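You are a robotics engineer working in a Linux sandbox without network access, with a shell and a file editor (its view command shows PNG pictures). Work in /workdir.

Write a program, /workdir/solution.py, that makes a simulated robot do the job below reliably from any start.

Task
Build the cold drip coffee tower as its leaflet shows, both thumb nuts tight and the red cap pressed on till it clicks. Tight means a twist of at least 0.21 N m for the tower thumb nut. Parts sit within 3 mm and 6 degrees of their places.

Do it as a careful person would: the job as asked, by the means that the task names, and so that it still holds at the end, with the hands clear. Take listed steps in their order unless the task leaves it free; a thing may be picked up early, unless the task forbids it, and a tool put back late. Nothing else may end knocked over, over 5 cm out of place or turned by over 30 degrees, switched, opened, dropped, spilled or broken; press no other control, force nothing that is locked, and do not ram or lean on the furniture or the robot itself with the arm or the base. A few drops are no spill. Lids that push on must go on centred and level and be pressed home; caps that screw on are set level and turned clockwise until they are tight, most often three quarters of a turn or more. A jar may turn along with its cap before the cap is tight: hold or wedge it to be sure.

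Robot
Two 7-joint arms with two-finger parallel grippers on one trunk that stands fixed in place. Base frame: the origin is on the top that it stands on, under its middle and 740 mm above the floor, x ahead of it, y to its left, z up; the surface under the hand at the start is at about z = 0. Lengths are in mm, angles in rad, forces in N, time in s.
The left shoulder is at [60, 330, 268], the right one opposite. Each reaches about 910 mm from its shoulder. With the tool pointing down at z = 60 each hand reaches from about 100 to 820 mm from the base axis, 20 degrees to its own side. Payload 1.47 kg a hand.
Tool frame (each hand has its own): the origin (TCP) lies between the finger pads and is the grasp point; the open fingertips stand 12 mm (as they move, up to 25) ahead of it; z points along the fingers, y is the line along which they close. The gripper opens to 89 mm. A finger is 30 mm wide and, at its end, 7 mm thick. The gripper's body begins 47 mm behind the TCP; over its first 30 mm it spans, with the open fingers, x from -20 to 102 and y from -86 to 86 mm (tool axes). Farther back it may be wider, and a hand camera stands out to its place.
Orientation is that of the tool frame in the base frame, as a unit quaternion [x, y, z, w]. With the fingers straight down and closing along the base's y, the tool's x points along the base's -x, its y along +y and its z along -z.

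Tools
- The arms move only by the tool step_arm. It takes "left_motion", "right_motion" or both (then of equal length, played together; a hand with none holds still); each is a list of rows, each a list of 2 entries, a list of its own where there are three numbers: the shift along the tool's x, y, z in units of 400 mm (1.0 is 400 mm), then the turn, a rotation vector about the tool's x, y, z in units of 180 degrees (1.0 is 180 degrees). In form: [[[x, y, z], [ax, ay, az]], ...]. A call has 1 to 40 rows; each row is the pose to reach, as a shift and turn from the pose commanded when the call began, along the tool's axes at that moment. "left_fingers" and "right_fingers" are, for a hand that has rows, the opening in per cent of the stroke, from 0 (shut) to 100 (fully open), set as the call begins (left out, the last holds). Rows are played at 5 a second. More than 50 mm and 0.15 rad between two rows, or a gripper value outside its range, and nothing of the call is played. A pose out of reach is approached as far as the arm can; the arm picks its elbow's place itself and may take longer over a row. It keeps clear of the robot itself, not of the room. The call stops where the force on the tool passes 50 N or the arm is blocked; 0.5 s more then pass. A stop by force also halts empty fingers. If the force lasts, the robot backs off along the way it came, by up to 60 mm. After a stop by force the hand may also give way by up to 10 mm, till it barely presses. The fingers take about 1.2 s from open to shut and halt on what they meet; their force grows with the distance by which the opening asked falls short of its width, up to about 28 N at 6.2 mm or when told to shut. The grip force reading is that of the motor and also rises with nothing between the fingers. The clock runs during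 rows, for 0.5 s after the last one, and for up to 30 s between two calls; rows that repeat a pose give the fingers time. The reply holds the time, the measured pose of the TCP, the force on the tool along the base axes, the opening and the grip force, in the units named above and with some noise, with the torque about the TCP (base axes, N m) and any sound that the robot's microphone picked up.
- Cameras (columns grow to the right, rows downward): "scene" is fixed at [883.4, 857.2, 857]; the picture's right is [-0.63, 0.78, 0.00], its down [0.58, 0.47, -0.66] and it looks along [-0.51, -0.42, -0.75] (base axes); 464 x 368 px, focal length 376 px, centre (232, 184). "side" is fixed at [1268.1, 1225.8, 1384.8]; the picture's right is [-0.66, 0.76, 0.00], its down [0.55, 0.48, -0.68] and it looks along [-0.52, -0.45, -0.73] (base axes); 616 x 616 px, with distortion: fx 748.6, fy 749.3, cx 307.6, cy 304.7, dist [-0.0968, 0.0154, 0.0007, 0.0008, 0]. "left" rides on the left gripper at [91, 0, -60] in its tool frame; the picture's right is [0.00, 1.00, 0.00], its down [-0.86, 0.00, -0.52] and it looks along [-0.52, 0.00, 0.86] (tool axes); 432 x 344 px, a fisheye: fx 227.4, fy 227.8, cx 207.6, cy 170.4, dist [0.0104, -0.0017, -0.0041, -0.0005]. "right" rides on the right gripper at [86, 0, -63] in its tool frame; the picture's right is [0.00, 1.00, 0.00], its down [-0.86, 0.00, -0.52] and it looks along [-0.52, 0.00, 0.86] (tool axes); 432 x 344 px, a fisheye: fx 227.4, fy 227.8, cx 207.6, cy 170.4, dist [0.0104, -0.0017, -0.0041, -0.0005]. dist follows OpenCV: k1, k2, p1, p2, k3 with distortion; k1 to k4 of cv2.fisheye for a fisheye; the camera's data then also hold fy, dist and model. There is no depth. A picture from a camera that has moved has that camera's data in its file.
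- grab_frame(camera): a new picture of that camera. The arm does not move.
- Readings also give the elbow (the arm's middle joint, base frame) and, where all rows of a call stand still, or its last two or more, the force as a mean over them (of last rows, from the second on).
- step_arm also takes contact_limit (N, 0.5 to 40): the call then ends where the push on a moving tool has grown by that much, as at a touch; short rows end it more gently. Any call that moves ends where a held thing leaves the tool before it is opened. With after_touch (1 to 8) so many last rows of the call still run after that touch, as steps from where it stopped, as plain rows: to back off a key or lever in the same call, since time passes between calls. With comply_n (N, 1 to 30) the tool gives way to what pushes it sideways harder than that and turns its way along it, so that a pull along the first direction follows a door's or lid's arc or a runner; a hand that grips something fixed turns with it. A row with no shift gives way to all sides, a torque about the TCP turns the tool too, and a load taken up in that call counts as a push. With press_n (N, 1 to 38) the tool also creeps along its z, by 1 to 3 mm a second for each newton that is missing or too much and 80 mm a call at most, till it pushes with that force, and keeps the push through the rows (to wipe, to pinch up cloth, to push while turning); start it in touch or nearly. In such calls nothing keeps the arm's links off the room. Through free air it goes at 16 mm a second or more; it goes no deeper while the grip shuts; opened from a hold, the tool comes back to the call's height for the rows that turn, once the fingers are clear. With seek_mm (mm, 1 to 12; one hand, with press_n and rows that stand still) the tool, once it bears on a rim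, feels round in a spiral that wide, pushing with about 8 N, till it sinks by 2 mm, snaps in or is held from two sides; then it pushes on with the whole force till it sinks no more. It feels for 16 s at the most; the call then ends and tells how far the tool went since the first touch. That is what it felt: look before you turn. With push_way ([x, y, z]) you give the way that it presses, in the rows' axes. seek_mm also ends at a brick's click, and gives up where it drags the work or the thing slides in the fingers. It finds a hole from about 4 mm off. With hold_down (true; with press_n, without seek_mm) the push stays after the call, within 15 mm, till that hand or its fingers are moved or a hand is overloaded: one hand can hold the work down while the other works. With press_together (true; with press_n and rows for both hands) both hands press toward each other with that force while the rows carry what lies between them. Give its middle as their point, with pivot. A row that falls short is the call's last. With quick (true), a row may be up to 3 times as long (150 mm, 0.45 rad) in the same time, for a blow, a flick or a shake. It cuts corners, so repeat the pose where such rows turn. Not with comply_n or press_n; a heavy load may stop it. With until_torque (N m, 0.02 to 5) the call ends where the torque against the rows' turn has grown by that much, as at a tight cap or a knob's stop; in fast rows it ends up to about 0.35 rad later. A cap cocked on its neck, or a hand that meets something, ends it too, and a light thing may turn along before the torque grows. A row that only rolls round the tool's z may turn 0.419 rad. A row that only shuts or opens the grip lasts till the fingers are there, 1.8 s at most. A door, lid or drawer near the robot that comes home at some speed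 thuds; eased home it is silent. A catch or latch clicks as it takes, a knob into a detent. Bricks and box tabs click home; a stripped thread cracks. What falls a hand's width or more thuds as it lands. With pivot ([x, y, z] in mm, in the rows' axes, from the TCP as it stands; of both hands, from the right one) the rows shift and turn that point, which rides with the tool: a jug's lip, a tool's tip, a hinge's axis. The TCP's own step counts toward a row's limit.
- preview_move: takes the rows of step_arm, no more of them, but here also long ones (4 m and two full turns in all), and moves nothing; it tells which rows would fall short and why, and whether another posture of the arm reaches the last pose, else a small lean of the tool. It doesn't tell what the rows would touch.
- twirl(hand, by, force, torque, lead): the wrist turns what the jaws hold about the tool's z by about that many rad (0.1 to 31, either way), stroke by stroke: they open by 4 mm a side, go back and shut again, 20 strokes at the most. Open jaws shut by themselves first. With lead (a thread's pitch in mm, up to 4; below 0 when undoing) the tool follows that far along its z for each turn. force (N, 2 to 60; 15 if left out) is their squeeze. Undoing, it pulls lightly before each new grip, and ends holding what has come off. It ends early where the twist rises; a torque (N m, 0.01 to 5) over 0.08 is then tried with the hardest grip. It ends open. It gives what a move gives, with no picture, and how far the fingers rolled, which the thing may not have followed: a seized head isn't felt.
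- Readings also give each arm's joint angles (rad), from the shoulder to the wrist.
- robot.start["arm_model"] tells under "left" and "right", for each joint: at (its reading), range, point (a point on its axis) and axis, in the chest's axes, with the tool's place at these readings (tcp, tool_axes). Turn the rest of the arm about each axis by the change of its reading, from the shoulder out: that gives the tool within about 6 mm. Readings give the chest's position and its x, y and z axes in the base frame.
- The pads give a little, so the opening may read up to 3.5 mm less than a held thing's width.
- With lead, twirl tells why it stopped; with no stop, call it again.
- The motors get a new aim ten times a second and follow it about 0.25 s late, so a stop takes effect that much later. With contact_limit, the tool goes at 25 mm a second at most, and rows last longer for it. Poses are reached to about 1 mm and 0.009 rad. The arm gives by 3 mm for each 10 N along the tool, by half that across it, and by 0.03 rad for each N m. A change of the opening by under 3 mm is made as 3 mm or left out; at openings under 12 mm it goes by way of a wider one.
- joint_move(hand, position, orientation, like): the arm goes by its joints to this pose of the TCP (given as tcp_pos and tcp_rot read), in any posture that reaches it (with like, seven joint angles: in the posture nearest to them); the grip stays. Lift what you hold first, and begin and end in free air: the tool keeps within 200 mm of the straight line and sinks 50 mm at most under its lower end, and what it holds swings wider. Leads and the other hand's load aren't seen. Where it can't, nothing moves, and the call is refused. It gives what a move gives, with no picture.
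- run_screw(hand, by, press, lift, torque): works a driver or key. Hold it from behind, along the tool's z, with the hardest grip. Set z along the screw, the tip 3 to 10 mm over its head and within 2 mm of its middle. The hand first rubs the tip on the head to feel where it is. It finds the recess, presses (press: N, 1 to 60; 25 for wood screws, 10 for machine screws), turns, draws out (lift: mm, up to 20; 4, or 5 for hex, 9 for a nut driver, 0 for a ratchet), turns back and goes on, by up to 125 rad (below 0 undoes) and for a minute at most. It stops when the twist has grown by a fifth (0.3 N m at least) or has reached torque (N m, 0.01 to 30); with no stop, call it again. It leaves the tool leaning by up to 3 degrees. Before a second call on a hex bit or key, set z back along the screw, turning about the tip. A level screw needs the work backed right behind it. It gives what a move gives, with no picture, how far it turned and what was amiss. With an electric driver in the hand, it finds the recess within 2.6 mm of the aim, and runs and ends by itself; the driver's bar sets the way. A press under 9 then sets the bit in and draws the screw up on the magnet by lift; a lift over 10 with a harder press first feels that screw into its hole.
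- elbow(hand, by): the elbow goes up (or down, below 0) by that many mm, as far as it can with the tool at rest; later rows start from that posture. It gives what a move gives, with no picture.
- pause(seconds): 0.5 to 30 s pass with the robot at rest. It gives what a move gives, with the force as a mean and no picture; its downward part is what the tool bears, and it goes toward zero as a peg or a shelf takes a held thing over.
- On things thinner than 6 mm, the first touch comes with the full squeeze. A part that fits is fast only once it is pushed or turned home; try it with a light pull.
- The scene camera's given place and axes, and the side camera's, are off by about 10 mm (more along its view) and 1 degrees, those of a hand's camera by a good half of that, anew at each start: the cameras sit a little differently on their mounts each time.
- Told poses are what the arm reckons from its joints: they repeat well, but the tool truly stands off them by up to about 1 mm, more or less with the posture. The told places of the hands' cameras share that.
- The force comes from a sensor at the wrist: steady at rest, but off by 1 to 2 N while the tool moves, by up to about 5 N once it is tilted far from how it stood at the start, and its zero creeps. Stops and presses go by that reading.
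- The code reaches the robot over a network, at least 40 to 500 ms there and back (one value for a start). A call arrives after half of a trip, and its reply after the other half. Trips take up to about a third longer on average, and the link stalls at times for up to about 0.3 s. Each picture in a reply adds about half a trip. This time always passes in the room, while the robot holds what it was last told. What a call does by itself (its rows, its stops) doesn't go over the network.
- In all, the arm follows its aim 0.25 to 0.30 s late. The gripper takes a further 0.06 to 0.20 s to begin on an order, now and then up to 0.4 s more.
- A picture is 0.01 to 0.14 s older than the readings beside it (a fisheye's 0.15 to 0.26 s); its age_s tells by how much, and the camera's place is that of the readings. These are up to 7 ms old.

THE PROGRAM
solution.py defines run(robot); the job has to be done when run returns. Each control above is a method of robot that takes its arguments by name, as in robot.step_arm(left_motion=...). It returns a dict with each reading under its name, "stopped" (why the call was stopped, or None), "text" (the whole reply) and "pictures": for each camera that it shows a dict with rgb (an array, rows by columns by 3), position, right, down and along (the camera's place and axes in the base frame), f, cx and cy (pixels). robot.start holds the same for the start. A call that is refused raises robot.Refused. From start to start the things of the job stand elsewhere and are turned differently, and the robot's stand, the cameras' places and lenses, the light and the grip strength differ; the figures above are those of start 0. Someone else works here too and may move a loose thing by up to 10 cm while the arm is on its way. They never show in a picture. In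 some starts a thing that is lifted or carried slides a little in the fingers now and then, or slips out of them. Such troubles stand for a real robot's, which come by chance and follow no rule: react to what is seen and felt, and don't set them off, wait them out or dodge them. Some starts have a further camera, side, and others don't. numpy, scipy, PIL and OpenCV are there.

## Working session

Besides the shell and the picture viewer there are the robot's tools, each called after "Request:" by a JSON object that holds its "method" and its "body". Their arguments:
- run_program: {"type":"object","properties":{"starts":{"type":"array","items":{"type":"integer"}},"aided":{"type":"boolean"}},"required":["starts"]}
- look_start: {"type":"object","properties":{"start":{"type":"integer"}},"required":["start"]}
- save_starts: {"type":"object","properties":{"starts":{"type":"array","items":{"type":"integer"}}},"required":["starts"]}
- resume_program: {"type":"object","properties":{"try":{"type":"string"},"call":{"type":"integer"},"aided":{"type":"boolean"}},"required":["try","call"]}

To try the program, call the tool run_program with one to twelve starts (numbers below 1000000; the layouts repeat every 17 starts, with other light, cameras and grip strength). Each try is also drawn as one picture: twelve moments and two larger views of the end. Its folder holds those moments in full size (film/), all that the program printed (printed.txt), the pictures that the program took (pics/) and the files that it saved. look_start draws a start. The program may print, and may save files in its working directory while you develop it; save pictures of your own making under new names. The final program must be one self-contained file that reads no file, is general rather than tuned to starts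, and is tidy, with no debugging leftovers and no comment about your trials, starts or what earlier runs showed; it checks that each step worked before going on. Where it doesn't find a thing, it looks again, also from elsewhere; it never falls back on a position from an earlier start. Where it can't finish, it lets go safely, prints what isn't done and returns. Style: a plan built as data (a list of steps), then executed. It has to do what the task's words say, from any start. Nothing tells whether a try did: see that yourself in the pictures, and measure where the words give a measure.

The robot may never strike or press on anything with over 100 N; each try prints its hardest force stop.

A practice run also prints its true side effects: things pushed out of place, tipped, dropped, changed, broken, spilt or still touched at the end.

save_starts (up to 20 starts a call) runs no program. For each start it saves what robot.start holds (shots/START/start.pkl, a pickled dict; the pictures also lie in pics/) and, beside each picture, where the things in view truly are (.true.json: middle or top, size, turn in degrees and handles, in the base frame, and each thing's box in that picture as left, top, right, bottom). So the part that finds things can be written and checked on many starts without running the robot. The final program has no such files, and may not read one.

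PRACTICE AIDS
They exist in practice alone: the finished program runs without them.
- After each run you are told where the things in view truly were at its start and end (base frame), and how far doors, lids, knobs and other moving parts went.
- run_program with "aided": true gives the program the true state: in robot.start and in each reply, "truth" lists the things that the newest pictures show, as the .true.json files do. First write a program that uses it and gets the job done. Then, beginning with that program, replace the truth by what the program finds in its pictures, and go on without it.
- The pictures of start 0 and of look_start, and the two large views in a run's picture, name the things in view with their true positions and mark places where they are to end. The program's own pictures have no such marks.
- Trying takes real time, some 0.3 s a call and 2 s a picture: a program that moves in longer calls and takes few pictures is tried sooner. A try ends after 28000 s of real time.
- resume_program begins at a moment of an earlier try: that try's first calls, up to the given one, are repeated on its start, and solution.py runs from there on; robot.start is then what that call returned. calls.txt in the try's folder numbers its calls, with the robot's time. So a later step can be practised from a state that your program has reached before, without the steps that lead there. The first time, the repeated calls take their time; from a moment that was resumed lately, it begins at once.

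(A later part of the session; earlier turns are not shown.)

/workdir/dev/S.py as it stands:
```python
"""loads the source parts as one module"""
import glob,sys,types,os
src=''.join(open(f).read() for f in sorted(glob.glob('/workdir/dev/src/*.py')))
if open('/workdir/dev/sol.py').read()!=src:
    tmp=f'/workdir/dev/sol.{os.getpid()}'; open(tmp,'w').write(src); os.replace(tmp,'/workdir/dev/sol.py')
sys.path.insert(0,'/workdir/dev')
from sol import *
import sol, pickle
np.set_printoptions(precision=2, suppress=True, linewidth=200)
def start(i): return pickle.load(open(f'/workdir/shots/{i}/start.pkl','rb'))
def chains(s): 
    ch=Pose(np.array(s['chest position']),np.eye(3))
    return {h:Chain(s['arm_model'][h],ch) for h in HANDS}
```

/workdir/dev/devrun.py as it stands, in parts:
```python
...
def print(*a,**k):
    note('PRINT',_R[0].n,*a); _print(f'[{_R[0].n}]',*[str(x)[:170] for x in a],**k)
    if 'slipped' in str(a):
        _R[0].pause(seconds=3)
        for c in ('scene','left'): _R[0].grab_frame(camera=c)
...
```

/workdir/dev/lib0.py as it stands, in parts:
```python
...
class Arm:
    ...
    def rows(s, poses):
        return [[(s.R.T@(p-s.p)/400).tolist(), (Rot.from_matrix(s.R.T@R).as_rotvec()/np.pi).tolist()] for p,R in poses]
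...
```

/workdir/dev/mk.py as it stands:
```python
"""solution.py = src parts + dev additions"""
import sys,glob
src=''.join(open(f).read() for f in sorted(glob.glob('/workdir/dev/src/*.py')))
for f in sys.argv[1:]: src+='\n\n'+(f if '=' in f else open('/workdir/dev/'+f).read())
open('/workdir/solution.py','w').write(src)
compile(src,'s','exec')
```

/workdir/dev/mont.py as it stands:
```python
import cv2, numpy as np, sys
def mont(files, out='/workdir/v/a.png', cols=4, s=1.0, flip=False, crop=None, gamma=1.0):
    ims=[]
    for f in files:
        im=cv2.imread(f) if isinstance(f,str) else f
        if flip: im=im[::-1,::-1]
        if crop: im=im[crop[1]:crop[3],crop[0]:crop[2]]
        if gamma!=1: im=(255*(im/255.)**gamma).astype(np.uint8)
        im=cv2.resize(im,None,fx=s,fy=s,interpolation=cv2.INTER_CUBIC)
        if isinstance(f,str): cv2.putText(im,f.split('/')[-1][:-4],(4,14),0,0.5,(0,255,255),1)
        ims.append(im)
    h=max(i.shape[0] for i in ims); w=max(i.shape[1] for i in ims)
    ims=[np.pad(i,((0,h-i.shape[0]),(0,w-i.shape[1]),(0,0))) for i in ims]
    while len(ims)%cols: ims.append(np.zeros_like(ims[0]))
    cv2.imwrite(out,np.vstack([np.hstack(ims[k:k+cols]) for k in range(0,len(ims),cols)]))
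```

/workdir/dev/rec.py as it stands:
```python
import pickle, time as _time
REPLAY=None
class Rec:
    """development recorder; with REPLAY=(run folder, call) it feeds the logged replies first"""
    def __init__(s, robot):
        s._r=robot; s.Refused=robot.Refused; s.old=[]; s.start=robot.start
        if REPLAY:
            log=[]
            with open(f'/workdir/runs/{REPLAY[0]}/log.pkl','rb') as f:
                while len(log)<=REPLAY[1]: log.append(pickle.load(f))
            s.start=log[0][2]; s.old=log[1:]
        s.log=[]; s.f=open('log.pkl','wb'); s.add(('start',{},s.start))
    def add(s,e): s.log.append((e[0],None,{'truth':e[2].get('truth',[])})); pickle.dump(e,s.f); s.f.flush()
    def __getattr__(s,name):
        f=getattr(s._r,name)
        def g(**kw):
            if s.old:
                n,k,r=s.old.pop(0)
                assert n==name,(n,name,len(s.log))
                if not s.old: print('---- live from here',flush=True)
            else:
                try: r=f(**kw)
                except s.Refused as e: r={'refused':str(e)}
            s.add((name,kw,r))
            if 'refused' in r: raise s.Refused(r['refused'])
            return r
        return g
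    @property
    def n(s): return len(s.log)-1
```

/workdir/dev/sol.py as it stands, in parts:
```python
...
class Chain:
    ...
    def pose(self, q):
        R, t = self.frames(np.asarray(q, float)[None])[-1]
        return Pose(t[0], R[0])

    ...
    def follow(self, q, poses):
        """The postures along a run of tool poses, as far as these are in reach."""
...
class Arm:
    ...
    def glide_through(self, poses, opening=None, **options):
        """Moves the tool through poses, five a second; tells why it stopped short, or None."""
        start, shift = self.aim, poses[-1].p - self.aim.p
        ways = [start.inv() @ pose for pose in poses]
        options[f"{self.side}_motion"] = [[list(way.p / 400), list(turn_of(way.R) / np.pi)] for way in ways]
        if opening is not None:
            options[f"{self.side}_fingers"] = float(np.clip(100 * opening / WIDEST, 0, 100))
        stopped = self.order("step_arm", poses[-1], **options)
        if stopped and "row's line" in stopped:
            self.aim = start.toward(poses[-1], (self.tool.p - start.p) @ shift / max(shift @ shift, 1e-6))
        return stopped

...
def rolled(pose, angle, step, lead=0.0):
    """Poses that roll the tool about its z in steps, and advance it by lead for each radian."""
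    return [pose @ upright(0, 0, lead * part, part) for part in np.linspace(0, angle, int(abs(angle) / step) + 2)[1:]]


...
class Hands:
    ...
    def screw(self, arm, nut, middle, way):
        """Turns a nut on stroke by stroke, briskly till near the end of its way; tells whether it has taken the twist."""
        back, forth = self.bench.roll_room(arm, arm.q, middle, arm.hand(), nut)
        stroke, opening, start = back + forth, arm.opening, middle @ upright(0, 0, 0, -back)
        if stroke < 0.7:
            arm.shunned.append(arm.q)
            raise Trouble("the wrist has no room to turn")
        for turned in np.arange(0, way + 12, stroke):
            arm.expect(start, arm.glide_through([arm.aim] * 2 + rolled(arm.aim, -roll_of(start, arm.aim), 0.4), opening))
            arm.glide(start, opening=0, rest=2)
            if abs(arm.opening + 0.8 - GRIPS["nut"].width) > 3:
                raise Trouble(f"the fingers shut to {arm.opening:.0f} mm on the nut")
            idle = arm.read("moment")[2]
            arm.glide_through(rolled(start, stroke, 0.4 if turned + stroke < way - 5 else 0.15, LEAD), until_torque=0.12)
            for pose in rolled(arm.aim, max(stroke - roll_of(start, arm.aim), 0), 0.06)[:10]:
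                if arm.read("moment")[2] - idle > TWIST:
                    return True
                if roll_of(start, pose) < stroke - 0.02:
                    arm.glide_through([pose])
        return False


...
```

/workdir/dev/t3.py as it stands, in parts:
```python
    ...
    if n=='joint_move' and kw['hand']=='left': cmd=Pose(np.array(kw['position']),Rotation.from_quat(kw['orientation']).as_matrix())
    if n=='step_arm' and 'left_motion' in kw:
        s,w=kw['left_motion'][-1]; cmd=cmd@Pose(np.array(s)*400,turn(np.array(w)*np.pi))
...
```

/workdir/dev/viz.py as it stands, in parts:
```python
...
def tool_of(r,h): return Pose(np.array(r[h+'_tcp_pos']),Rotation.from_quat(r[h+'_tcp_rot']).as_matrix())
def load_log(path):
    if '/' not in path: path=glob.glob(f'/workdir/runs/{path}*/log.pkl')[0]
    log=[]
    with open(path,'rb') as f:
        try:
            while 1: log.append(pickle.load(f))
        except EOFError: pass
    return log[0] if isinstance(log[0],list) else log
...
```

View /tmp/m.png

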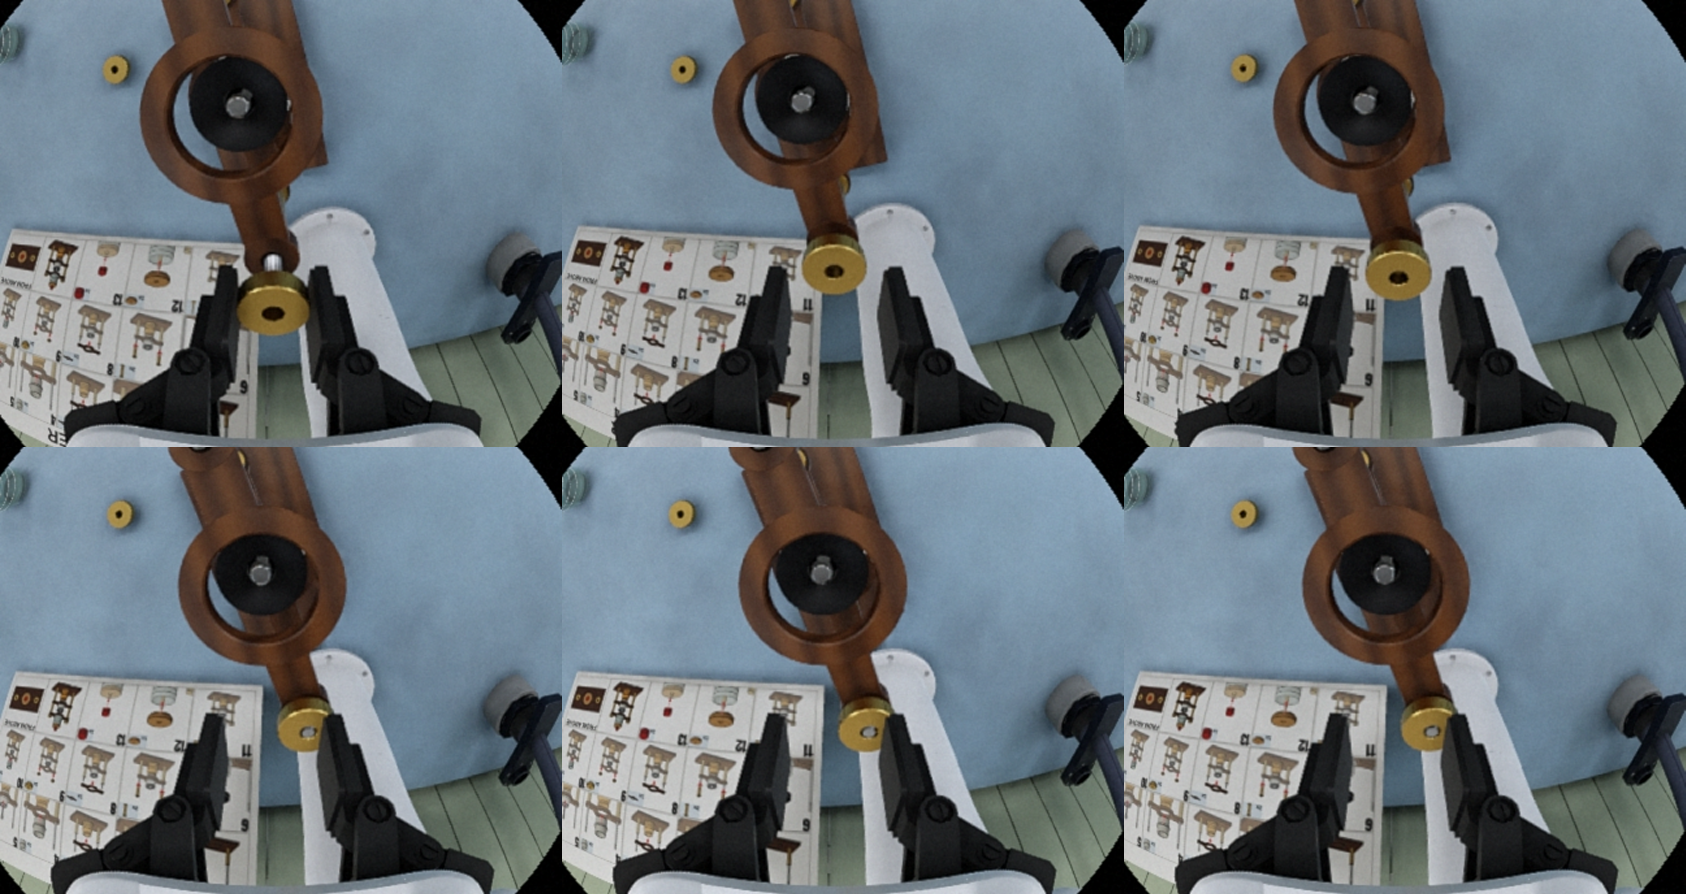

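```bash
cd /workdir; python dev/mk.py rec.py devrun.py
```

```text
(no output)
```

Request:
{"method": "run_program", "body": {"starts": [332], "aided": true}}

```text
start 332: the program ran to its end; ended at 964 s after 586 calls; force stops 0; side effects: none; picture: runs/050_start332/film.png
truly, at the start (base frame, mm): drip tower base middle [274.0, 402.0, 106.0], turned -171.0 degrees; amber carafe middle [510.0, 292.0, 33.0], turned -43.0 degrees; tower shelf middle [222.0, 43.0, 6.0], turned -77.0 degrees; white filter cup middle [505.0, -33.0, 27.0], turned 33.0 degrees; stemmed sieve middle [337.0, 133.0, 32.0], turned 110.0 degrees; black drip spreader middle [392.0, -32.0, 8.0], turned -70.0 degrees; brass post sleeve middle [191.0, 211.0, 33.0], turned -148.0 degrees; brass post sleeve middle [520.0, 522.0, 33.0], turned 127.0 degrees; tower shelf middle [244.0, 705.0, 6.0], turned -134.0 degrees; clear water jar middle [405.0, 701.0, 34.0], turned -61.0 degrees; drip valve middle [468.0, 549.0, 44.0], turned 1.0 degrees; wooden jar lid middle [496.0, 430.0, 8.0], turned 145.0 degrees; tower thumb nut middle [297.0, 263.0, 8.0], turned 85.0 degrees; tower thumb nut middle [315.0, 543.0, 8.0], turned 152.0 degrees; red valve cap middle [488.0, 687.0, 8.0], turned -100.0 degrees; cold drip tower leaflet middle [13.0, 637.0, 133.0], turned 82.0 degrees
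truly, at the end (base frame, mm): drip tower base middle [274.0, 402.0, 106.0], turned -171.0 degrees; amber carafe middle [274.0, 403.0, 53.0], turned 71.0 degrees; tower shelf middle [274.0, 401.0, 190.0], turned -172.0 degrees; white filter cup middle [274.0, 402.0, 119.0], turned 102.0 degrees; stemmed sieve middle [274.0, 402.0, 128.0], turned -166.0 degrees; black drip spreader middle [274.0, 402.0, 147.0], turned 14.0 degrees; brass post sleeve middle [205.0, 390.0, 151.0], turned -89.0 degrees; brass post sleeve middle [343.0, 412.0, 151.0], turned 121.0 degrees; tower shelf middle [273.0, 402.0, 112.0], turned 9.0 degrees; clear water jar middle [274.0, 401.0, 212.0], turned -52.0 degrees; drip valve middle [275.0, 402.0, 226.0], turned 55.0 degrees; wooden jar lid middle [274.0, 401.0, 248.0], turned -147.0 degrees; tower thumb nut middle [205.0, 391.0, 203.0], turned 103.0 degrees; tower thumb nut middle [343.0, 412.0, 203.0], turned 123.0 degrees; red valve cap middle [275.0, 402.0, 270.0], turned -92.0 degrees
[39] set the carafe: the carafe is not where it was
[586] The tower is built.
```

```bash
cd /workdir; cat > solution.py <<'EOF'
def run(robot):
    s = robot.start
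    print({k: v for k, v in s.items() if (k.startswith("left") or k in ("stopped", "heard", "time_s"))})
    print(s.get("text", "")[:900])
    robot.grab_frame(camera="scene")
    robot.grab_frame(camera="left")
EOF
```

```text
(no output)
```

Request:
{"method": "resume_program", "body": {"try": "049_start332", "call": 337}}

```text
start 332: the program ran to its end; ended at 579 s after 2 calls; force stops 0; side effects: ct nut is still touched; picture: runs/051_start332/film.png
truly, at the start (base frame, mm): drip tower base middle [274.0, 402.0, 106.0], turned -171.0 degrees; amber carafe middle [510.0, 292.0, 33.0], turned -43.0 degrees; tower shelf middle [222.0, 43.0, 6.0], turned -77.0 degrees; white filter cup middle [505.0, -33.0, 27.0], turned 33.0 degrees; stemmed sieve middle [337.0, 133.0, 32.0], turned 110.0 degrees; black drip spreader middle [392.0, -32.0, 8.0], turned -70.0 degrees; brass post sleeve middle [191.0, 211.0, 33.0], turned -148.0 degrees; brass post sleeve middle [520.0, 522.0, 33.0], turned 127.0 degrees; tower shelf middle [244.0, 705.0, 6.0], turned -134.0 degrees; clear water jar middle [405.0, 701.0, 34.0], turned -61.0 degrees; drip valve middle [468.0, 549.0, 44.0], turned 1.0 degrees; wooden jar lid middle [496.0, 430.0, 8.0], turned 145.0 degrees; tower thumb nut middle [297.0, 263.0, 8.0], turned 85.0 degrees; tower thumb nut middle [315.0, 543.0, 8.0], turned 152.0 degrees; red valve cap middle [488.0, 687.0, 8.0], turned -100.0 degrees; cold drip tower leaflet middle [13.0, 637.0, 133.0], turned 82.0 degrees
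truly, at the end (base frame, mm): drip tower base middle [268.0, 400.0, 109.0], turned -171.0 degrees; amber carafe middle [269.0, 397.0, 56.0], turned 71.0 degrees; tower shelf middle [268.0, 406.0, 193.0], turned -171.0 degrees; white filter cup middle [268.0, 402.0, 122.0], turned 102.0 degrees; stemmed sieve middle [268.0, 402.0, 131.0], turned -167.0 degrees; black drip spreader middle [268.0, 404.0, 150.0], turned 15.0 degrees; brass post sleeve middle [199.0, 392.0, 154.0], turned -88.0 degrees; brass post sleeve middle [337.0, 414.0, 154.0], turned 121.0 degrees; tower shelf middle [268.0, 401.0, 115.0], turned 9.0 degrees; clear water jar middle [405.0, 701.0, 34.0], turned -61.0 degrees; drip valve middle [468.0, 549.0, 44.0], turned 1.0 degrees; wooden jar lid middle [496.0, 430.0, 8.0], turned 145.0 degrees; tower thumb nut middle [198.0, 395.0, 207.0], turned -83.0 degrees; tower thumb nut middle [315.0, 543.0, 8.0], turned 152.0 degrees; red valve cap middle [488.0, 687.0, 8.0], turned -100.0 degrees; cold drip tower leaflet middle [13.0, 637.0, 133.0], turned 82.0 degrees
{'stopped': 'stopped in row 13 (left hand): the torque grew by the amount asked; the commanded pose is now the measured one', 'time_s': 578.5, 'left_tcp_pos': [207.1, 388.5, 226.9], 'left_tcp_rot': [0.946, -0.323, 0.002, 0.004], 'left_contact_force': [2.3, -3.5, -0.2], 'left_moment': [0.1, 0.2, -0.02], 'left_opening': 29.2, 'left_gripper_force': 24.7, 'left_joint angles': [1.758, 0.74, -2.599, 2.583, -2.759, -1.253, 1.391], 'left_elbow': [55.9, 163.0, 515.0], "left joints allow a turn about the tool's z of": [1.571, -2.443]}
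time_s: 578.5
left_tcp_pos: [207.1, 388.5, 226.9]
left_tcp_rot: [0.946, -0.323, 0.002, 0.004]
left_contact_force: [2.3, -3.5, -0.2]
left_moment: [0.1, 0.2, -0.02]
left_opening: 29.2
left_gripper_force: 24.7
left_joint angles: [1.758, 0.74, -2.599, 2.583, -2.759, -1.253, 1.391]
left_elbow: [55.9, 163.0, 515.0]
right_tcp_pos: [265.2, -650.0, 467.8]
right_tcp_rot: [0.878, -0.478, 0.0, 0.001]
right_contact_force: [-0.7, 0.0, 0.1]
right_moment: [0.01, -0.11, 0.01]
right_opening: 88.8
right_gripper_force: 0.0
right_joint angles: [-1.012, -0.223, 0.01, 1.578, 0.0, 1.787, -0.005]
right_elbow: [53.2, -317.8, 564.9]
left joints allow a turn about the tool's z of: [1.571, -2.443]
chest position: [-0.0, -0.1, 267.9]
chest axes: [[1.0, 0.0, 0.0], [0.0, 1.0, 0.0], [0.0, 0.0, 1.0]]
stopped in row 13 (left hand): the torque grew by the amount asked; the commanded pose is now the measured one
```

Request:
{"method": "resume_program", "body": {"try": "049_start332", "call": 341}}

```text
start 332: the program ran to its end; ended at 582 s after 2 calls; force stops 0; side effects: ct nut is still touched; picture: runs/052_start332/film.png
truly, at the start (base frame, mm): drip tower base middle [274.0, 402.0, 106.0], turned -171.0 degrees; amber carafe middle [510.0, 292.0, 33.0], turned -43.0 degrees; tower shelf middle [222.0, 43.0, 6.0], turned -77.0 degrees; white filter cup middle [505.0, -33.0, 27.0], turned 33.0 degrees; stemmed sieve middle [337.0, 133.0, 32.0], turned 110.0 degrees; black drip spreader middle [392.0, -32.0, 8.0], turned -70.0 degrees; brass post sleeve middle [191.0, 211.0, 33.0], turned -148.0 degrees; brass post sleeve middle [520.0, 522.0, 33.0], turned 127.0 degrees; tower shelf middle [244.0, 705.0, 6.0], turned -134.0 degrees; clear water jar middle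 [405.0, 701.0, 34.0], turned -61.0 degrees; drip valve middle [468.0, 549.0, 44.0], turned 1.0 degrees; wooden jar lid middle [496.0, 430.0, 8.0], turned 145.0 degrees; tower thumb nut middle [297.0, 263.0, 8.0], turned 85.0 degrees; tower thumb nut middle [315.0, 543.0, 8.0], turned 152.0 degrees; red valve cap middle [488.0, 687.0, 8.0], turned -100.0 degrees; cold drip tower leaflet middle [13.0, 637.0, 133.0], turned 82.0 degrees
truly, at the end (base frame, mm): drip tower base middle [266.0, 402.0, 107.0], turned -177.0 degrees; amber carafe middle [266.0, 402.0, 54.0], turned 65.0 degrees; tower shelf middle [267.0, 402.0, 191.0], turned -177.0 degrees; white filter cup middle [266.0, 403.0, 120.0], turned 96.0 degrees; stemmed sieve middle [266.0, 403.0, 129.0], turned -172.0 degrees; black drip spreader middle [267.0, 403.0, 149.0], turned 9.0 degrees; brass post sleeve middle [197.0, 398.0, 153.0], turned -94.0 degrees; brass post sleeve middle [336.0, 406.0, 151.0], turned 115.0 degrees; tower shelf middle [266.0, 402.0, 113.0], turned 3.0 degrees; clear water jar middle [405.0, 701.0, 34.0], turned -61.0 degrees; drip valve middle [468.0, 549.0, 44.0], turned 1.0 degrees; wooden jar lid middle [496.0, 430.0, 8.0], turned 145.0 degrees; tower thumb nut middle [197.0, 398.0, 206.0], turned -94.0 degrees; tower thumb nut middle [315.0, 543.0, 8.0], turned 152.0 degrees; red valve cap middle [488.0, 687.0, 8.0], turned -100.0 degrees; cold drip tower leaflet middle [13.0, 637.0, 133.0], turned 82.0 degrees
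{'stopped': None, 'time_s': 581.9, 'left_tcp_pos': [205.0, 389.1, 225.7], 'left_tcp_rot': [0.909, -0.416, 0.001, 0.007], 'left_contact_force': [-5.5, 0.1, -1.1], 'left_moment': [0.03, 0.2, 0.07], 'left_opening': 28.9, 'left_gripper_force': 24.7, 'left_joint angles': [1.829, 0.707, -2.632, 2.581, -2.794, -1.234, 1.25], 'left_elbow': [44.9, 173.0, 521.0], "left joints allow a turn about the tool's z of": [1.396, -2.618]}
time_s: 581.9
left_tcp_pos: [205.0, 389.1, 225.7]
left_tcp_rot: [0.909, -0.416, 0.001, 0.007]
left_contact_force: [-5.5, 0.1, -1.1]
left_moment: [0.03, 0.2, 0.07]
left_opening: 28.9
left_gripper_force: 24.7
left_joint angles: [1.829, 0.707, -2.632, 2.581, -2.794, -1.234, 1.25]
left_elbow: [44.9, 173.0, 521.0]
right_tcp_pos: [265.2, -650.0, 467.8]
right_tcp_rot: [0.878, -0.478, 0.0, 0.001]
right_contact_force: [-0.8, 0.0, 0.1]
right_moment: [0.02, -0.12, 0.01]
right_opening: 88.8
right_gripper_force: 0.0
right_joint angles: [-1.012, -0.223, 0.01, 1.578, 0.0, 1.787, -0.005]
right_elbow: [53.2, -317.8, 564.9]
left joints allow a turn about the tool's z of: [1.396, -2.618]
chest position: [-0.0, -0.1, 267.9]
chest axes: [[1.0, 0.0, 0.0], [0.0, 1.0, 0.0], [0.0, 0.0, 1.0]]
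```

Request:
{"method": "resume_program", "body": {"try": "049_start332", "call": 342}}

```text
start 332: the program ran to its end; ended at 585 s after 2 calls; force stops 0; side effects: ct nut is still touched; picture: runs/053_start332/film.png
truly, at the start (base frame, mm): drip tower base middle [274.0, 402.0, 106.0], turned -171.0 degrees; amber carafe middle [510.0, 292.0, 33.0], turned -43.0 degrees; tower shelf middle [222.0, 43.0, 6.0], turned -77.0 degrees; white filter cup middle [505.0, -33.0, 27.0], turned 33.0 degrees; stemmed sieve middle [337.0, 133.0, 32.0], turned 110.0 degrees; black drip spreader middle [392.0, -32.0, 8.0], turned -70.0 degrees; brass post sleeve middle [191.0, 211.0, 33.0], turned -148.0 degrees; brass post sleeve middle [520.0, 522.0, 33.0], turned 127.0 degrees; tower shelf middle [244.0, 705.0, 6.0], turned -134.0 degrees; clear water jar middle [405.0, 701.0, 34.0], turned -61.0 degrees; drip valve middle [468.0, 549.0, 44.0], turned 1.0 degrees; wooden jar lid middle [496.0, 430.0, 8.0], turned 145.0 degrees; tower thumb nut middle [297.0, 263.0, 8.0], turned 85.0 degrees; tower thumb nut middle [315.0, 543.0, 8.0], turned 152.0 degrees; red valve cap middle [488.0, 687.0, 8.0], turned -100.0 degrees; cold drip tower leaflet middle [13.0, 637.0, 133.0], turned 82.0 degrees
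truly, at the end (base frame, mm): drip tower base middle [263.0, 393.0, 107.0], turned -172.0 degrees; amber carafe middle [263.0, 394.0, 54.0], turned 70.0 degrees; tower shelf middle [265.0, 393.0, 191.0], turned -172.0 degrees; white filter cup middle [264.0, 394.0, 120.0], turned 101.0 degrees; black drip spreader middle [264.0, 394.0, 149.0], turned 14.0 degrees; brass post sleeve middle [195.0, 383.0, 153.0], turned -89.0 degrees; brass post sleeve middle [333.0, 404.0, 152.0], turned 120.0 degrees; tower shelf middle [263.0, 394.0, 113.0], turned 8.0 degrees; clear water jar middle [405.0, 701.0, 34.0], turned -61.0 degrees; drip valve middle [468.0, 549.0, 44.0], turned 1.0 degrees; wooden jar lid middle [496.0, 430.0, 8.0], turned 145.0 degrees; tower thumb nut middle [195.0, 383.0, 207.0], turned -22.0 degrees; tower thumb nut middle [315.0, 543.0, 8.0], turned 152.0 degrees; red valve cap middle [488.0, 687.0, 8.0], turned -100.0 degrees; cold drip tower leaflet middle [13.0, 637.0, 133.0], turned 82.0 degrees
{'stopped': None, 'time_s': 584.8, 'left_tcp_pos': [206.1, 390.2, 227.4], 'left_tcp_rot': [0.854, 0.52, -0.003, 0.002], 'left_contact_force': [-3.7, 3.6, 2.4], 'left_moment': [0.14, 0.33, -0.12], 'left_opening': 40.5, 'left_gripper_force': 3.1, 'left_joint angles': [1.152, 1.121, -2.438, 2.651, -2.524, -1.517, 2.555], 'left_elbow': [190.9, 119.0, 432.0], "left joints allow a turn about the tool's z of": [3.316, -0.698]}
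time_s: 584.8
left_tcp_pos: [206.1, 390.2, 227.4]
left_tcp_rot: [0.854, 0.52, -0.003, 0.002]
left_contact_force: [-3.7, 3.6, 2.4]
left_moment: [0.14, 0.33, -0.12]
left_opening: 40.5
left_gripper_force: 3.1
left_joint angles: [1.152, 1.121, -2.438, 2.651, -2.524, -1.517, 2.555]
left_elbow: [190.9, 119.0, 432.0]
right_tcp_pos: [265.2, -650.0, 467.9]
right_tcp_rot: [0.878, -0.478, 0.0, 0.001]
right_contact_force: [-0.6, 0.0, -0.1]
right_moment: [0.03, -0.11, 0.01]
right_opening: 88.8
right_gripper_force: 0.0
right_joint angles: [-1.012, -0.223, 0.01, 1.58, 0.002, 1.785, -0.005]
right_elbow: [53.2, -317.8, 564.9]
left joints allow a turn about the tool's z of: [3.316, -0.698]
chest position: [-0.0, -0.1, 267.9]
chest axes: [[1.0, 0.0, 0.0], [0.0, 1.0, 0.0], [0.0, 0.0, 1.0]]
```

```bash
cd /workdir/dev; grep -n "==" ../runs/050_start332/notes.txt | sed -n 8,14p; cat > showlog.py <<'EOF'
from viz import *
log=load_log(sys.argv[1]); a,b=int(sys.argv[2]),int(sys.argv[3]); h=sys.argv[4] if len(sys.argv)>4 else 'left'
for k in range(a,b):
    n,kw,r=log[k]
    if h+'_tcp_pos' not in r: print(k,n); continue
    T=tool_of(r,h); print(k,n[:5],r['time_s'],len(kw.get(h+'_motion',[])),np.round(T.p,1),f'{T.yaw:5.2f}',np.array(r[h+'_joint angles']),'el',np.round(r[h+'_elbow']),'F',np.array(r[h+'_contact_force']),r[h+'_moment'][2],r[h+'_opening'],(r['stopped'] or '')[:30])
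EOF
python - <<'EOF'
from viz import *
s=load_log('050_start332')[0][2]; print(s['arm_model']['left']['range'])
EOF
```

```text
73:== 240 380s set the shelf
83:== 266 421s set the nut on one post
93:== 295 460s tighten the nut on one post
96:== 364 602s set the nut on the other post
106:== 394 642s tighten the nut on the other post
109:== 450 767s set the jar
119:== 478 809s set the valve
[[-3.05433, 3.05433], [-2.02458, 2.05949], [-3.05433, 3.05433], [-0.05236, 3.15905], [-3.05433, 3.05433], [-1.65806, 3.10669], [-3.05433, 3.05433]]
```

```bash
cd /workdir/dev; python showlog.py 050_start332 296 364; sed -n 70,164p src/10_kin.py
```

```text
296 step_ 461.3 1 [204.3 390.6 265.5] -0.11 [ 1.72  0.79 -2.65  2.5  -2.78 -1.37  1.89] el [ 59. 153. 507.] F [ 0.3 -0.3  0.2] 0.01 38.9 
297 joint 462.3 0 [204.9 391.5 265.6] -0.11 [ 1.59  0.82 -2.59  2.5  -2.74 -1.4   1.81] el [ 83. 145. 500.] F [0.5 0.1 0.9] -0.01 38.9 
298 step_ 463.5 3 [204.9 391.4 265.5] -0.11 [ 1.6   0.82 -2.59  2.5  -2.74 -1.4   1.81] el [ 83. 145. 500.] F [0.4 0.2 0.7] 0.0 38.9 
299 step_ 464.8 3 [204.9 391.3 252.2] -0.11 [ 1.59  0.83 -2.57  2.53 -2.73 -1.37  1.8 ] el [ 84. 144. 499.] F [ 0.7 -0.1  0.3] -0.01 38.9 
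300 grab_frame
301 step_ 467.1 7 [204.7 390.8 225.3] -0.11 [ 1.6   0.82 -2.54  2.6  -2.7  -1.29  1.79] el [ 84. 145. 500.] F [0.9 0.  0.7] 0.0 38.9 
302 step_ 468.9 6 [204.9 390.6 225.5]  1.09 [ 1.2   1.09 -2.45  2.65 -2.54 -1.48  2.59] el [180. 118. 439.] F [ 0.1 -0.2  0.7] 0.0 38.9 
303 step_ 470.6 3 [204.5 391.1 225.8]  1.09 [ 1.19  1.1  -2.45  2.65 -2.54 -1.48  2.59] el [180. 117. 438.] F [-1.2  1.5  1.9] 0.01 28.9 
304 step_ 472.4 6 [204.4 390.6 225.4] -0.92 [ 1.84  0.72 -2.64  2.59 -2.8  -1.23  1.19] el [ 42. 170. 519.] F [ 0.5 -1.1  1.1] 0.02 28.9 
305 step_ 475.1 8 [204.7 390.6 225.2]  1.09 [ 1.14  1.14 -2.44  2.66 -2.52 -1.52  2.53] el [195. 118. 427.] F [ 0.6 -0.3  0.3] 0.01 39.2 
306 step_ 476.8 3 [204.2 390.6 225.2]  1.09 [ 1.14  1.14 -2.44  2.66 -2.52 -1.52  2.53] el [195. 117. 427.] F [-2.   0.5  0.6] 0.01 29.7 
307 step_ 479.0 6 [204.2 390.9 224.7] -0.92 [ 1.83  0.72 -2.63  2.59 -2.8  -1.23  1.19] el [ 44. 171. 519.] F [-5.1  0.1  0.9] 0.01 29.2 
308 step_ 482.1 8 [204.6 390.4 225.3]  1.09 [ 1.14  1.14 -2.44  2.66 -2.52 -1.52  2.53] el [195. 118. 428.] F [ 0.9 -0.2  0.7] -0.01 39.2 
309 step_ 483.7 3 [204.2 390.7 225.3]  1.09 [ 1.14  1.14 -2.44  2.66 -2.52 -1.52  2.53] el [195. 118. 428.] F [-1.2  0.8  1. ] 0.01 29.7 
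310 step_ 485.5 6 [204.2 390.9 224.9] -0.91 [ 1.83  0.71 -2.63  2.59 -2.8  -1.23  1.2 ] el [ 44. 172. 520.] F [-4.4  0.2  0.7] 0.02 29.7 
311 step_ 488.6 8 [205.4 390.7 225.4]  1.09 [ 1.14  1.14 -2.44  2.66 -2.52 -1.52  2.53] el [196. 118. 427.] F [0.4 0.1 0.7] -0.01 38.9 
312 step_ 490.6 3 [204.4 390.8 225.5]  1.09 [ 1.14  1.14 -2.44  2.66 -2.52 -1.52  2.53] el [195. 118. 427.] F [-1.9  1.1  1. ] -0.01 29.7 
313 step_ 493.0 6 [204.3 390.5 225. ] -0.92 [ 1.84  0.72 -2.64  2.59 -2.8  -1.22  1.2 ] el [ 43. 171. 519.] F [-1.8 -2.8  1.2] 0.03 29.7 
314 step_ 496.1 8 [204.6 390.4 225.5]  1.09 [ 1.14  1.14 -2.44  2.66 -2.52 -1.52  2.54] el [195. 117. 426.] F [0.6 0.  0.7] -0.02 38.9 
315 step_ 497.7 3 [204.3 390.6 225.5]  1.08 [ 1.14  1.14 -2.44  2.66 -2.52 -1.52  2.53] el [194. 117. 427.] F [-1.4  1.   0.8] 0.01 29.7 
316 step_ 499.9 6 [204.2 390.6 225. ] -0.91 [ 1.84  0.72 -2.64  2.59 -2.8  -1.22  1.2 ] el [ 42. 171. 519.] F [-0.3 -0.2  0.7] -0.01 29.7 
317 step_ 502.6 8 [205.  390.9 225.5]  1.09 [ 1.14  1.13 -2.44  2.66 -2.52 -1.51  2.53] el [194. 118. 429.] F [ 1.4 -0.2  0.5] 0.01 38.3 
318 step_ 504.2 3 [204.4 390.8 225.3]  1.09 [ 1.14  1.13 -2.44  2.66 -2.52 -1.51  2.54] el [194. 118. 428.] F [-2.   1.   1.4] -0.04 29.2 
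319 step_ 506.4 6 [204.4 390.6 224.9] -0.92 [ 1.84  0.71 -2.64  2.59 -2.8  -1.22  1.2 ] el [ 42. 172. 520.] F [-1.4 -3.3  1.3] 0.03 29.2 
320 step_ 508.9 8 [204.8 390.7 225.4]  1.09 [ 1.15  1.13 -2.44  2.66 -2.52 -1.51  2.54] el [193. 118. 429.] F [ 0.5 -0.2  0.5] -0.01 39.2 
321 step_ 510.5 3 [204.4 390.9 225.3]  1.09 [ 1.15  1.13 -2.44  2.66 -2.52 -1.51  2.54] el [193. 118. 429.] F [-1.4  0.6  1. ] 0.02 28.9 
322 step_ 512.4 6 [204.5 390.5 224.9] -0.92 [ 1.84  0.71 -2.64  2.59 -2.8  -1.22  1.2 ] el [ 42. 172. 520.] F [ 0.  -1.   0.3] 0.0 28.9 
323 step_ 514.8 8 [205.1 390.6 225.3]  1.09 [ 1.15  1.13 -2.44  2.66 -2.52 -1.51  2.54] el [193. 117. 428.] F [ 0.9 -0.4  0.7] 0.0 39.2 
324 step_ 516.4 3 [204.3 390.8 225.2]  1.09 [ 1.15  1.13 -2.44  2.66 -2.52 -1.51  2.54] el [193. 117. 428.] F [-1.8  0.6  0.9] -0.01 29.7 
325 step_ 518.2 6 [204.2 390.5 224.8] -0.92 [ 1.84  0.72 -2.64  2.59 -2.8  -1.22  1.2 ] el [ 42. 172. 519.] F [ 0.4 -0.8  0.7] 0.0 29.7 
326 step_ 520.9 8 [204.7 390.6 225.2]  1.09 [ 1.15  1.13 -2.44  2.66 -2.52 -1.51  2.54] el [193. 117. 428.] F [ 0.9 -0.3  0.2] -0.01 38.3 
327 step_ 522.8 3 [204.3 390.8 225.2]  1.09 [ 1.15  1.13 -2.44  2.66 -2.52 -1.51  2.54] el [193. 117. 429.] F [-1.4  0.8  0.7] 0.01 29.7 
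328 step_ 524.6 6 [204.2 390.4 224.7] -0.92 [ 1.85  0.71 -2.65  2.59 -2.8  -1.22  1.2 ] el [ 41. 172. 520.] F [ 0.2 -1.4  0.6] -0.02 29.7 
329 step_ 527.2 8 [204.8 390.5 224.7]  1.09 [ 1.15  1.13 -2.44  2.66 -2.52 -1.51  2.54] el [193. 118. 430.] F [ 0.7 -0.2  0.4] 0.0 38.9 
330 step_ 529.0 3 [204.3 390.9 225.1]  1.09 [ 1.15  1.13 -2.44  2.66 -2.52 -1.51  2.54] el [193. 118. 430.] F [-2.   1.2  1.1] -0.01 30.0 
331 step_ 531.4 6 [204.3 390.5 224.7] -0.91 [ 1.84  0.71 -2.64  2.59 -2.8  -1.22  1.21] el [ 42. 173. 520.] F [-1.4 -1.9  0.5] 0.02 30.0 
332 step_ 533.8 8 [204.9 390.3 225.4]  1.09 [ 1.15  1.13 -2.44  2.66 -2.52 -1.51  2.54] el [193. 117. 428.] F [ 0.9 -0.1  0.2] -0.01 38.9 
333 step_ 535.5 3 [204.1 390.7 225.5]  1.08 [ 1.15  1.13 -2.44  2.66 -2.52 -1.51  2.54] el [192. 117. 429.] F [-1.5  1.   1. ] -0.03 29.7 
334 step_ 537.7 6 [204.2 390.9 225. ] -0.92 [ 1.83  0.72 -2.63  2.59 -2.8  -1.23  1.19] el [ 44. 171. 519.] F [-2.2 -2.5  0.9] 0.03 29.7 
335 step_ 540.1 8 [204.4 390.6 225.5]  1.09 [ 1.15  1.13 -2.44  2.66 -2.52 -1.51  2.54] el [192. 117. 429.] F [ 0.8 -0.3  0.5] -0.01 38.3 
336 step_ 541.8 3 [204.6 391.3 225.5]  1.09 [ 1.15  1.13 -2.44  2.66 -2.52 -1.51  2.54] el [192. 118. 429.] F [-0.2  2.3  0.7] -0.01 29.2 
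337 step_ 544.0 6 [204.5 390.1 225.1] -0.92 [ 1.85  0.71 -2.64  2.59 -2.81 -1.22  1.21] el [ 40. 173. 520.] F [-0.3 -0.8  0.6] -0.01 29.2 
338 step_ 546.7 8 [204.8 390.4 225.6]  1.09 [ 1.15  1.13 -2.44  2.66 -2.52 -1.51  2.55] el [192. 117. 429.] F [ 0.4 -0.8  0.7] -0.01 39.2 
339 step_ 548.3 3 [204.3 390.6 225.5]  1.08 [ 1.16  1.13 -2.44  2.66 -2.52 -1.51  2.54] el [191. 117. 430.] F [-1.8  1.1  0.5] 0.03 29.2 
340 step_ 550.6 6 [204.3 390.8 224.9] -0.92 [ 1.85  0.71 -2.65  2.59 -2.81 -1.22  1.21] el [ 41. 174. 521.] F [-2.  -3.4  1.3] 0.03 29.2 
341 step_ 553.2 8 [205.  390.5 224.7]  1.09 [ 1.16  1.13 -2.44  2.66 -2.52 -1.51  2.55] el [191. 117. 430.] F [ 0.8 -0.1  0.5] -0.01 39.2 
342 step_ 555.0 3 [204.4 390.8 225.9]  1.09 [ 1.16  1.13 -2.44  2.66 -2.52 -1.51  2.55] el [191. 118. 431.] F [-1.4  0.7  1.1] 0.01 29.7 
343 step_ 556.9 6 [204.1 390.8 225.2] -0.92 [ 1.86  0.71 -2.65  2.59 -2.81 -1.22  1.21] el [ 40. 174. 521.] F [-1.7 -2.8  1.2] 0.02 29.7 
344 step_ 559.5 8 [205.  390.5 225.2]  1.09 [ 1.16  1.13 -2.44  2.66 -2.52 -1.51  2.55] el [191. 117. 430.] F [ 0.8 -0.3  0.5] -0.01 38.9 
345 step_ 561.1 3 [204.3 390.6 225.4]  1.09 [ 1.16  1.13 -2.44  2.66 -2.52 -1.51  2.55] el [191. 117. 430.] F [-1.4  0.9  0.8] -0.01 30.0 
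346 step_ 564.5 6 [204.1 390.7 224.8] -0.91 [ 1.85  0.71 -2.64  2.59 -2.81 -1.22  1.22] el [ 41. 173. 520.] F [0.5 0.6 0.2] 0.0 30.0 
347 step_ 568.2 8 [205.  390.8 225. ]  1.09 [ 1.16  1.12 -2.44  2.66 -2.52 -1.5   2.55] el [190. 118. 431.] F [ 1.  -0.5  0.5] -0.01 38.9 
348 step_ 569.8 3 [204.6 391.  225.1]  1.09 [ 1.16  1.12 -2.44  2.66 -2.52 -1.5   2.55] el [190. 117. 431.] F [-1.6  2.2  0.6] -0.02 30.0 
349 step_ 572.2 6 [204.6 390.5 224.4] -0.92 [ 1.86  0.71 -2.65  2.59 -2.81 -1.22  1.21] el [ 39. 174. 521.] F [-1.6 -2.8  0.4] 0.02 29.7 
350 step_ 574.8 8 [205.5 390.7 225.5]  1.09 [ 1.16  1.12 -2.44  2.66 -2.52 -1.51  2.56] el [189. 118. 432.] F [ 0.9 -0.4  0.4] 0.0 38.9 
351 step_ 576.4 3 [204.4 391.  225.6]  1.09 [ 1.16  1.12 -2.44  2.66 -2.52 -1.5   2.55] el [189. 118. 432.] F [-2.   2.   0.8] -0.01 29.7 
352 step_ 580.0 14 [204.3 390.4 224.9] -0.92 [ 1.86  0.71 -2.65  2.59 -2.81 -1.22  1.21] el [ 40. 174. 521.] F [-4.6  1.   0.8] 0.03 29.2 
353 step_ 582.9 8 [205.5 390.8 225.6]  1.09 [ 1.16  1.12 -2.44  2.66 -2.52 -1.51  2.56] el [190. 117. 431.] F [ 0.8 -0.4  0.5] 0.0 39.2 
354 step_ 584.5 3 [204.9 391.1 225.5]  1.08 [ 1.16  1.12 -2.44  2.66 -2.52 -1.5   2.55] el [189. 118. 432.] F [-1.4  2.2  0.5] 0.01 29.2 
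355 step_ 588.0 14 [204.7 390.2 225.2] -0.92 [ 1.86  0.71 -2.65  2.59 -2.81 -1.22  1.22] el [ 40. 173. 520.] F [-2.2 -2.5  0.8] 0.02 29.2 
356 step_ 590.6 8 [205.1 390.4 224.9]  1.09 [ 1.16  1.12 -2.44  2.66 -2.52 -1.51  2.55] el [190. 118. 432.] F [ 1.  -0.1  0. ] -0.01 38.3 
357 step_ 592.5 3 [204.3 390.8 225.7]  1.09 [ 1.16  1.12 -2.44  2.66 -2.52 -1.51  2.55] el [190. 118. 432.] F [-2.1  0.8  0.6] 0.0 29.7 
358 step_ 595.9 14 [204.4 390.7 225.3] -0.46 [ 1.68  0.78 -2.57  2.6  -2.73 -1.26  1.52] el [ 68. 153. 507.] F [ 1.  -0.6  0.8] -0.02 29.2 stopped in row 12 (left hand):
359 step_ 596.8 1 [204.3 390.6 225.3] -0.51 [ 1.7   0.78 -2.58  2.6  -2.74 -1.26  1.49] el [ 66. 155. 508.] F [2.1 0.6 0.2] 0.17 29.2 
360 step_ 597.6 1 [204.3 390.7 225.3] -0.56 [ 1.73  0.76 -2.59  2.59 -2.76 -1.25  1.46] el [ 60. 159. 511.] F [ 1.6 -0.5  0.2] 0.21 29.2 
361 step_ 598.4 1 [204.3 390.7 225.2] -0.62 [ 1.75  0.75 -2.6   2.59 -2.76 -1.25  1.42] el [ 57. 161. 513.] F [ 0.5 -1.2  0.5] 0.35 29.2 
362 step_ 600.0 3 [204.3 390.7 225.2] -0.63 [ 1.75  0.75 -2.6   2.59 -2.77 -1.25  1.41] el [ 57. 161. 513.] F [ 0.9 -0.3  0. ] 0.0 39.7 
363 step_ 601.9 6 [204.9 390.6 249.8] -0.11 [ 1.55  0.85 -2.56  2.55 -2.71 -1.37  1.76] el [ 92. 139. 494.] F [ 1.  -0.3 -0.1] 0.0 39.7 

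    def pose(self, q):
        R, t = self.frames(np.asarray(q, float)[None])[-1]
        return Pose(t[0], R[0])

    def balls(self, q, hand):
        """Balls of the links and balls of the hand (given in tool axes), for rows of joint angles."""
        frames = self.frames(q)

        def carried(balls, R, t):
            centres = balls[:, :3] @ R.transpose(0, 2, 1) + t[:, None]
            return np.concatenate([centres, np.broadcast_to(balls[:, 3:], (*centres.shape[:2], 1))], 2)

        return np.concatenate([carried(b, *frames[j]) for j, b in self.links.items()], 1), carried(hand, *frames[-1])

    def apart(self, a, b):
        """How far the elbow, the forearm and the hand stand from each other at most, in two postures or rows of them."""
        a, b = (np.concatenate(self.balls(np.atleast_2d(q), PALM_BALLS[-1:]), 1)[:, 6:] for q in (a, b))
        return np.linalg.norm(a - b, axis=2).max(1)

    def solve(self, pose, swivels=SWIVELS):
        """Elbow-up postures for a tool pose and, for each, how far its wrist is swung out of the arm's plane."""
        a, rest = self.axes, self.tool.inv()
        whole = pose @ rest
        roll = whole.R @ a[6]
        inward = (self.shoulder - pose.p) * FLAT
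        inward -= UP * (inward @ roll) / roll[2] if abs(roll[2]) > 0.2 else 0
        q7 = wrap(angle_about(roll, inward, whole.R @ (self.wrist - self.points[6])) + swivels)
        undo = spin(a[6], -q7)
        R6 = whole.R @ undo
        reach = whole(self.points[6] + undo @ (self.wrist - self.points[6])) - self.shoulder
        span = np.linalg.norm(reach, axis=1)

        upper, fore = self.shoulder - self.elbow, self.wrist - self.elbow
        lu, lf = np.linalg.norm(upper), np.linalg.norm(fore)
        cosine = (lu ** 2 + lf ** 2 - span ** 2) / (2 * lu * lf)
        q4 = (angle_about(a[3], fore, upper) - np.arccos(np.clip(cosine, -1, 1))) % (2 * np.pi)
        R4 = spin(a[3], q4)
        reach0, axis0 = unit(R4 @ fore - upper), R4 @ a[4]

        e1, hinge = unit(reach), R6 @ a[5]
        along, lean = (reach0 * axis0).sum(1), (hinge * e1).sum(1)
        e2 = unit(hinge - lean[:, None] * e1)
        across = -along * lean / np.sqrt(np.maximum(1 - lean ** 2, 1e-9))
        left_over = 1 - along ** 2 - across ** 2
        e3 = np.cross(e1, e2)
        e3 *= -np.sign(along * e3[:, 2])[:, None]
        axis = along[:, None] * e1 + across[:, None] * e2 + np.sqrt(np.maximum(left_over, 0))[:, None] * e3

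        def triad(u, v):
            n = unit(np.cross(u, v))
            return np.stack([u, n, np.cross(u, n)], 2)

        R3 = triad(e1, axis) @ triad(reach0, axis0).transpose(0, 2, 1)
        R56 = (R3 @ R4).transpose(0, 2, 1) @ R6
        q5 = angle_about(a[4], a[5], R56 @ a[5])
        q6 = angle_about(a[5], a[6], (spin(a[4], -q5) @ R56) @ a[6])
        q6 = wrap(q6 - (self.low[5] + self.high[5]) / 2) + (self.low[5] + self.high[5]) / 2
        postures, limb = [], R3 @ a[2]
        for side in (1, -1):
            q2 = side * np.arccos(np.clip(limb @ a[2], -1, 1))
            R2 = spin(a[1], q2)
            q1 = angle_about(a[0], R2 @ a[2], limb)
            q3 = angle_about(a[2], a[1], (spin(a[0], q1) @ R2).transpose(0, 2, 1) @ R3 @ a[1])
            postures.append(np.stack([q1, q2, q3, q4, q5, q6, q7], 1))
        q = np.vstack(postures)
        fine = np.tile((np.abs(cosine) < 1) & (left_over > 0), 2) & (self.slack(q) > 0) & (np.abs(q[:, 1]) > PLUMB)
        return q[fine], np.tile(swivels, 2)[fine]

    def slack(self, q):
        """The least distance of a joint from the ends of its range."""
        return np.minimum(q - self.low, self.high - q).min(-1)

    def pursue(self, q, p, R):
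        """Takes rows of joint angles to tool poses nearby with the least motion; also tells which get there."""
        for _ in range(3):
            *links, (tool_R, tool_p) = self.frames(q)
            axes = np.stack([link_R @ axis for (link_R, _), axis in zip(links, self.axes)], 1)
            points = np.stack([link_R @ point + t for (link_R, t), point in zip(links, self.points)], 1)
            rates = np.concatenate([np.cross(axes, tool_p[:, None] - points) / 300, axes], 2)
            miss = np.hstack([(p - tool_p) / 300, turn_of(R @ tool_R.transpose(0, 2, 1))])
            q = q + (rates @ np.linalg.solve(rates.transpose(0, 2, 1) @ rates + 1e-4 * np.eye(6), miss[..., None]))[..., 0]
        return q, np.linalg.norm(miss, axis=1) < 0.003

    def follow(self, q, poses):
        """The postures along a run of tool poses, as far as these are in reach."""
        q, out = np.array([q], float), []
        for pose in poses:
            q, there = self.pursue(q, pose.p, pose.R)
            if not there[0]:
                break
            out.append(q)
        return np.reshape(out, (-1, 7))
```

```bash
cd /workdir/dev; cat > sway.py <<'EOF'
from viz import *
for run in sys.argv[1:]:
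    log=load_log(run); C=chains(log[0][2]); rows={}
    for k,(n,kw,r) in enumerate(log):
        if n=='step_arm' and 'until_torque' in kw and 'left_tcp_pos' in r:
            h='left' if 'left_motion' in kw else 'right'; p=log[k-1][2]; q0=np.array(p[h+'_joint angles']); q1=np.array(r[h+'_joint angles'])
            T0,T1=tool_of(p,h),tool_of(r,h); ang=abs(kw[h+'_motion'][-1][1][2])*np.pi
            if r['stopped']: rows.setdefault((h,round(T0.p[0]/20),round(T0.p[1]/20)),[]).append(('stop',np.round(T1.p-T0.p,1))); continue
            P=C[h].pose(q0); qq=C[h].follow(q0,rolled(P,ang,0.2))
            rows.setdefault((h,round(T0.p[0]/20),round(T0.p[1]/20)),[]).append((ang,q0,q1-q0,qq[-1]-q0,np.linalg.norm(r[h+'_contact_force'][:2]),np.linalg.norm(np.subtract(r[h+'_elbow'],p[h+'_elbow']))))
    for key,v in rows.items():
        a=[x for x in v if x[0]!='stop']; s=[x[1] for x in v if isinstance(x[0],str)]
        if not a: continue
        x=a[len(a)//2]; print(run,key[0],len(a),f'stroke {x[0]:.1f} q',x[1],'dq/rad',x[2]/x[0],'pred',x[3]/x[0],f'elbow/rad {x[5]/x[0]:.0f} F {np.mean([y[4] for y in a]):.1f}',*s)
EOF
python sway.py 050_start332 033_start233 030_start206 029_start200 029_start194 029_start189 026_start105 025_start153 020_start119 020_start122
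```

```text
050_start332 left 18 stroke 2.0 q [ 1.15  1.13 -2.44  2.66 -2.52 -1.51  2.54] dq/rad [ 0.35 -0.21 -0.1  -0.04 -0.14  0.14 -0.67] pred [ 0.35 -0.21 -0.1  -0.04 -0.14  0.14 -0.67] elbow/rad 92 F 2.6 [ 0.1 -0.1 -0.4]
050_start332 left 13 stroke 2.8 q [-0.83 -0.69  0.47  2.58  0.31  1.21  0.98] dq/rad [ 0.22  0.03 -0.19  0.   -0.13 -0.02 -0.88] pred [ 0.22  0.03 -0.19  0.   -0.13 -0.02 -0.88] elbow/rad 40 F 3.5 [ 1.   0.6 -0.3]
025_start153 left 12 stroke 2.8 q [-0.31 -0.62  0.27  2.58  0.17  1.17  0.06] dq/rad [ 0.22 -0.   -0.19  0.   -0.12 -0.   -0.89] pred [ 0.22  0.   -0.19  0.   -0.12 -0.   -0.89] elbow/rad 38 F 1.0
```

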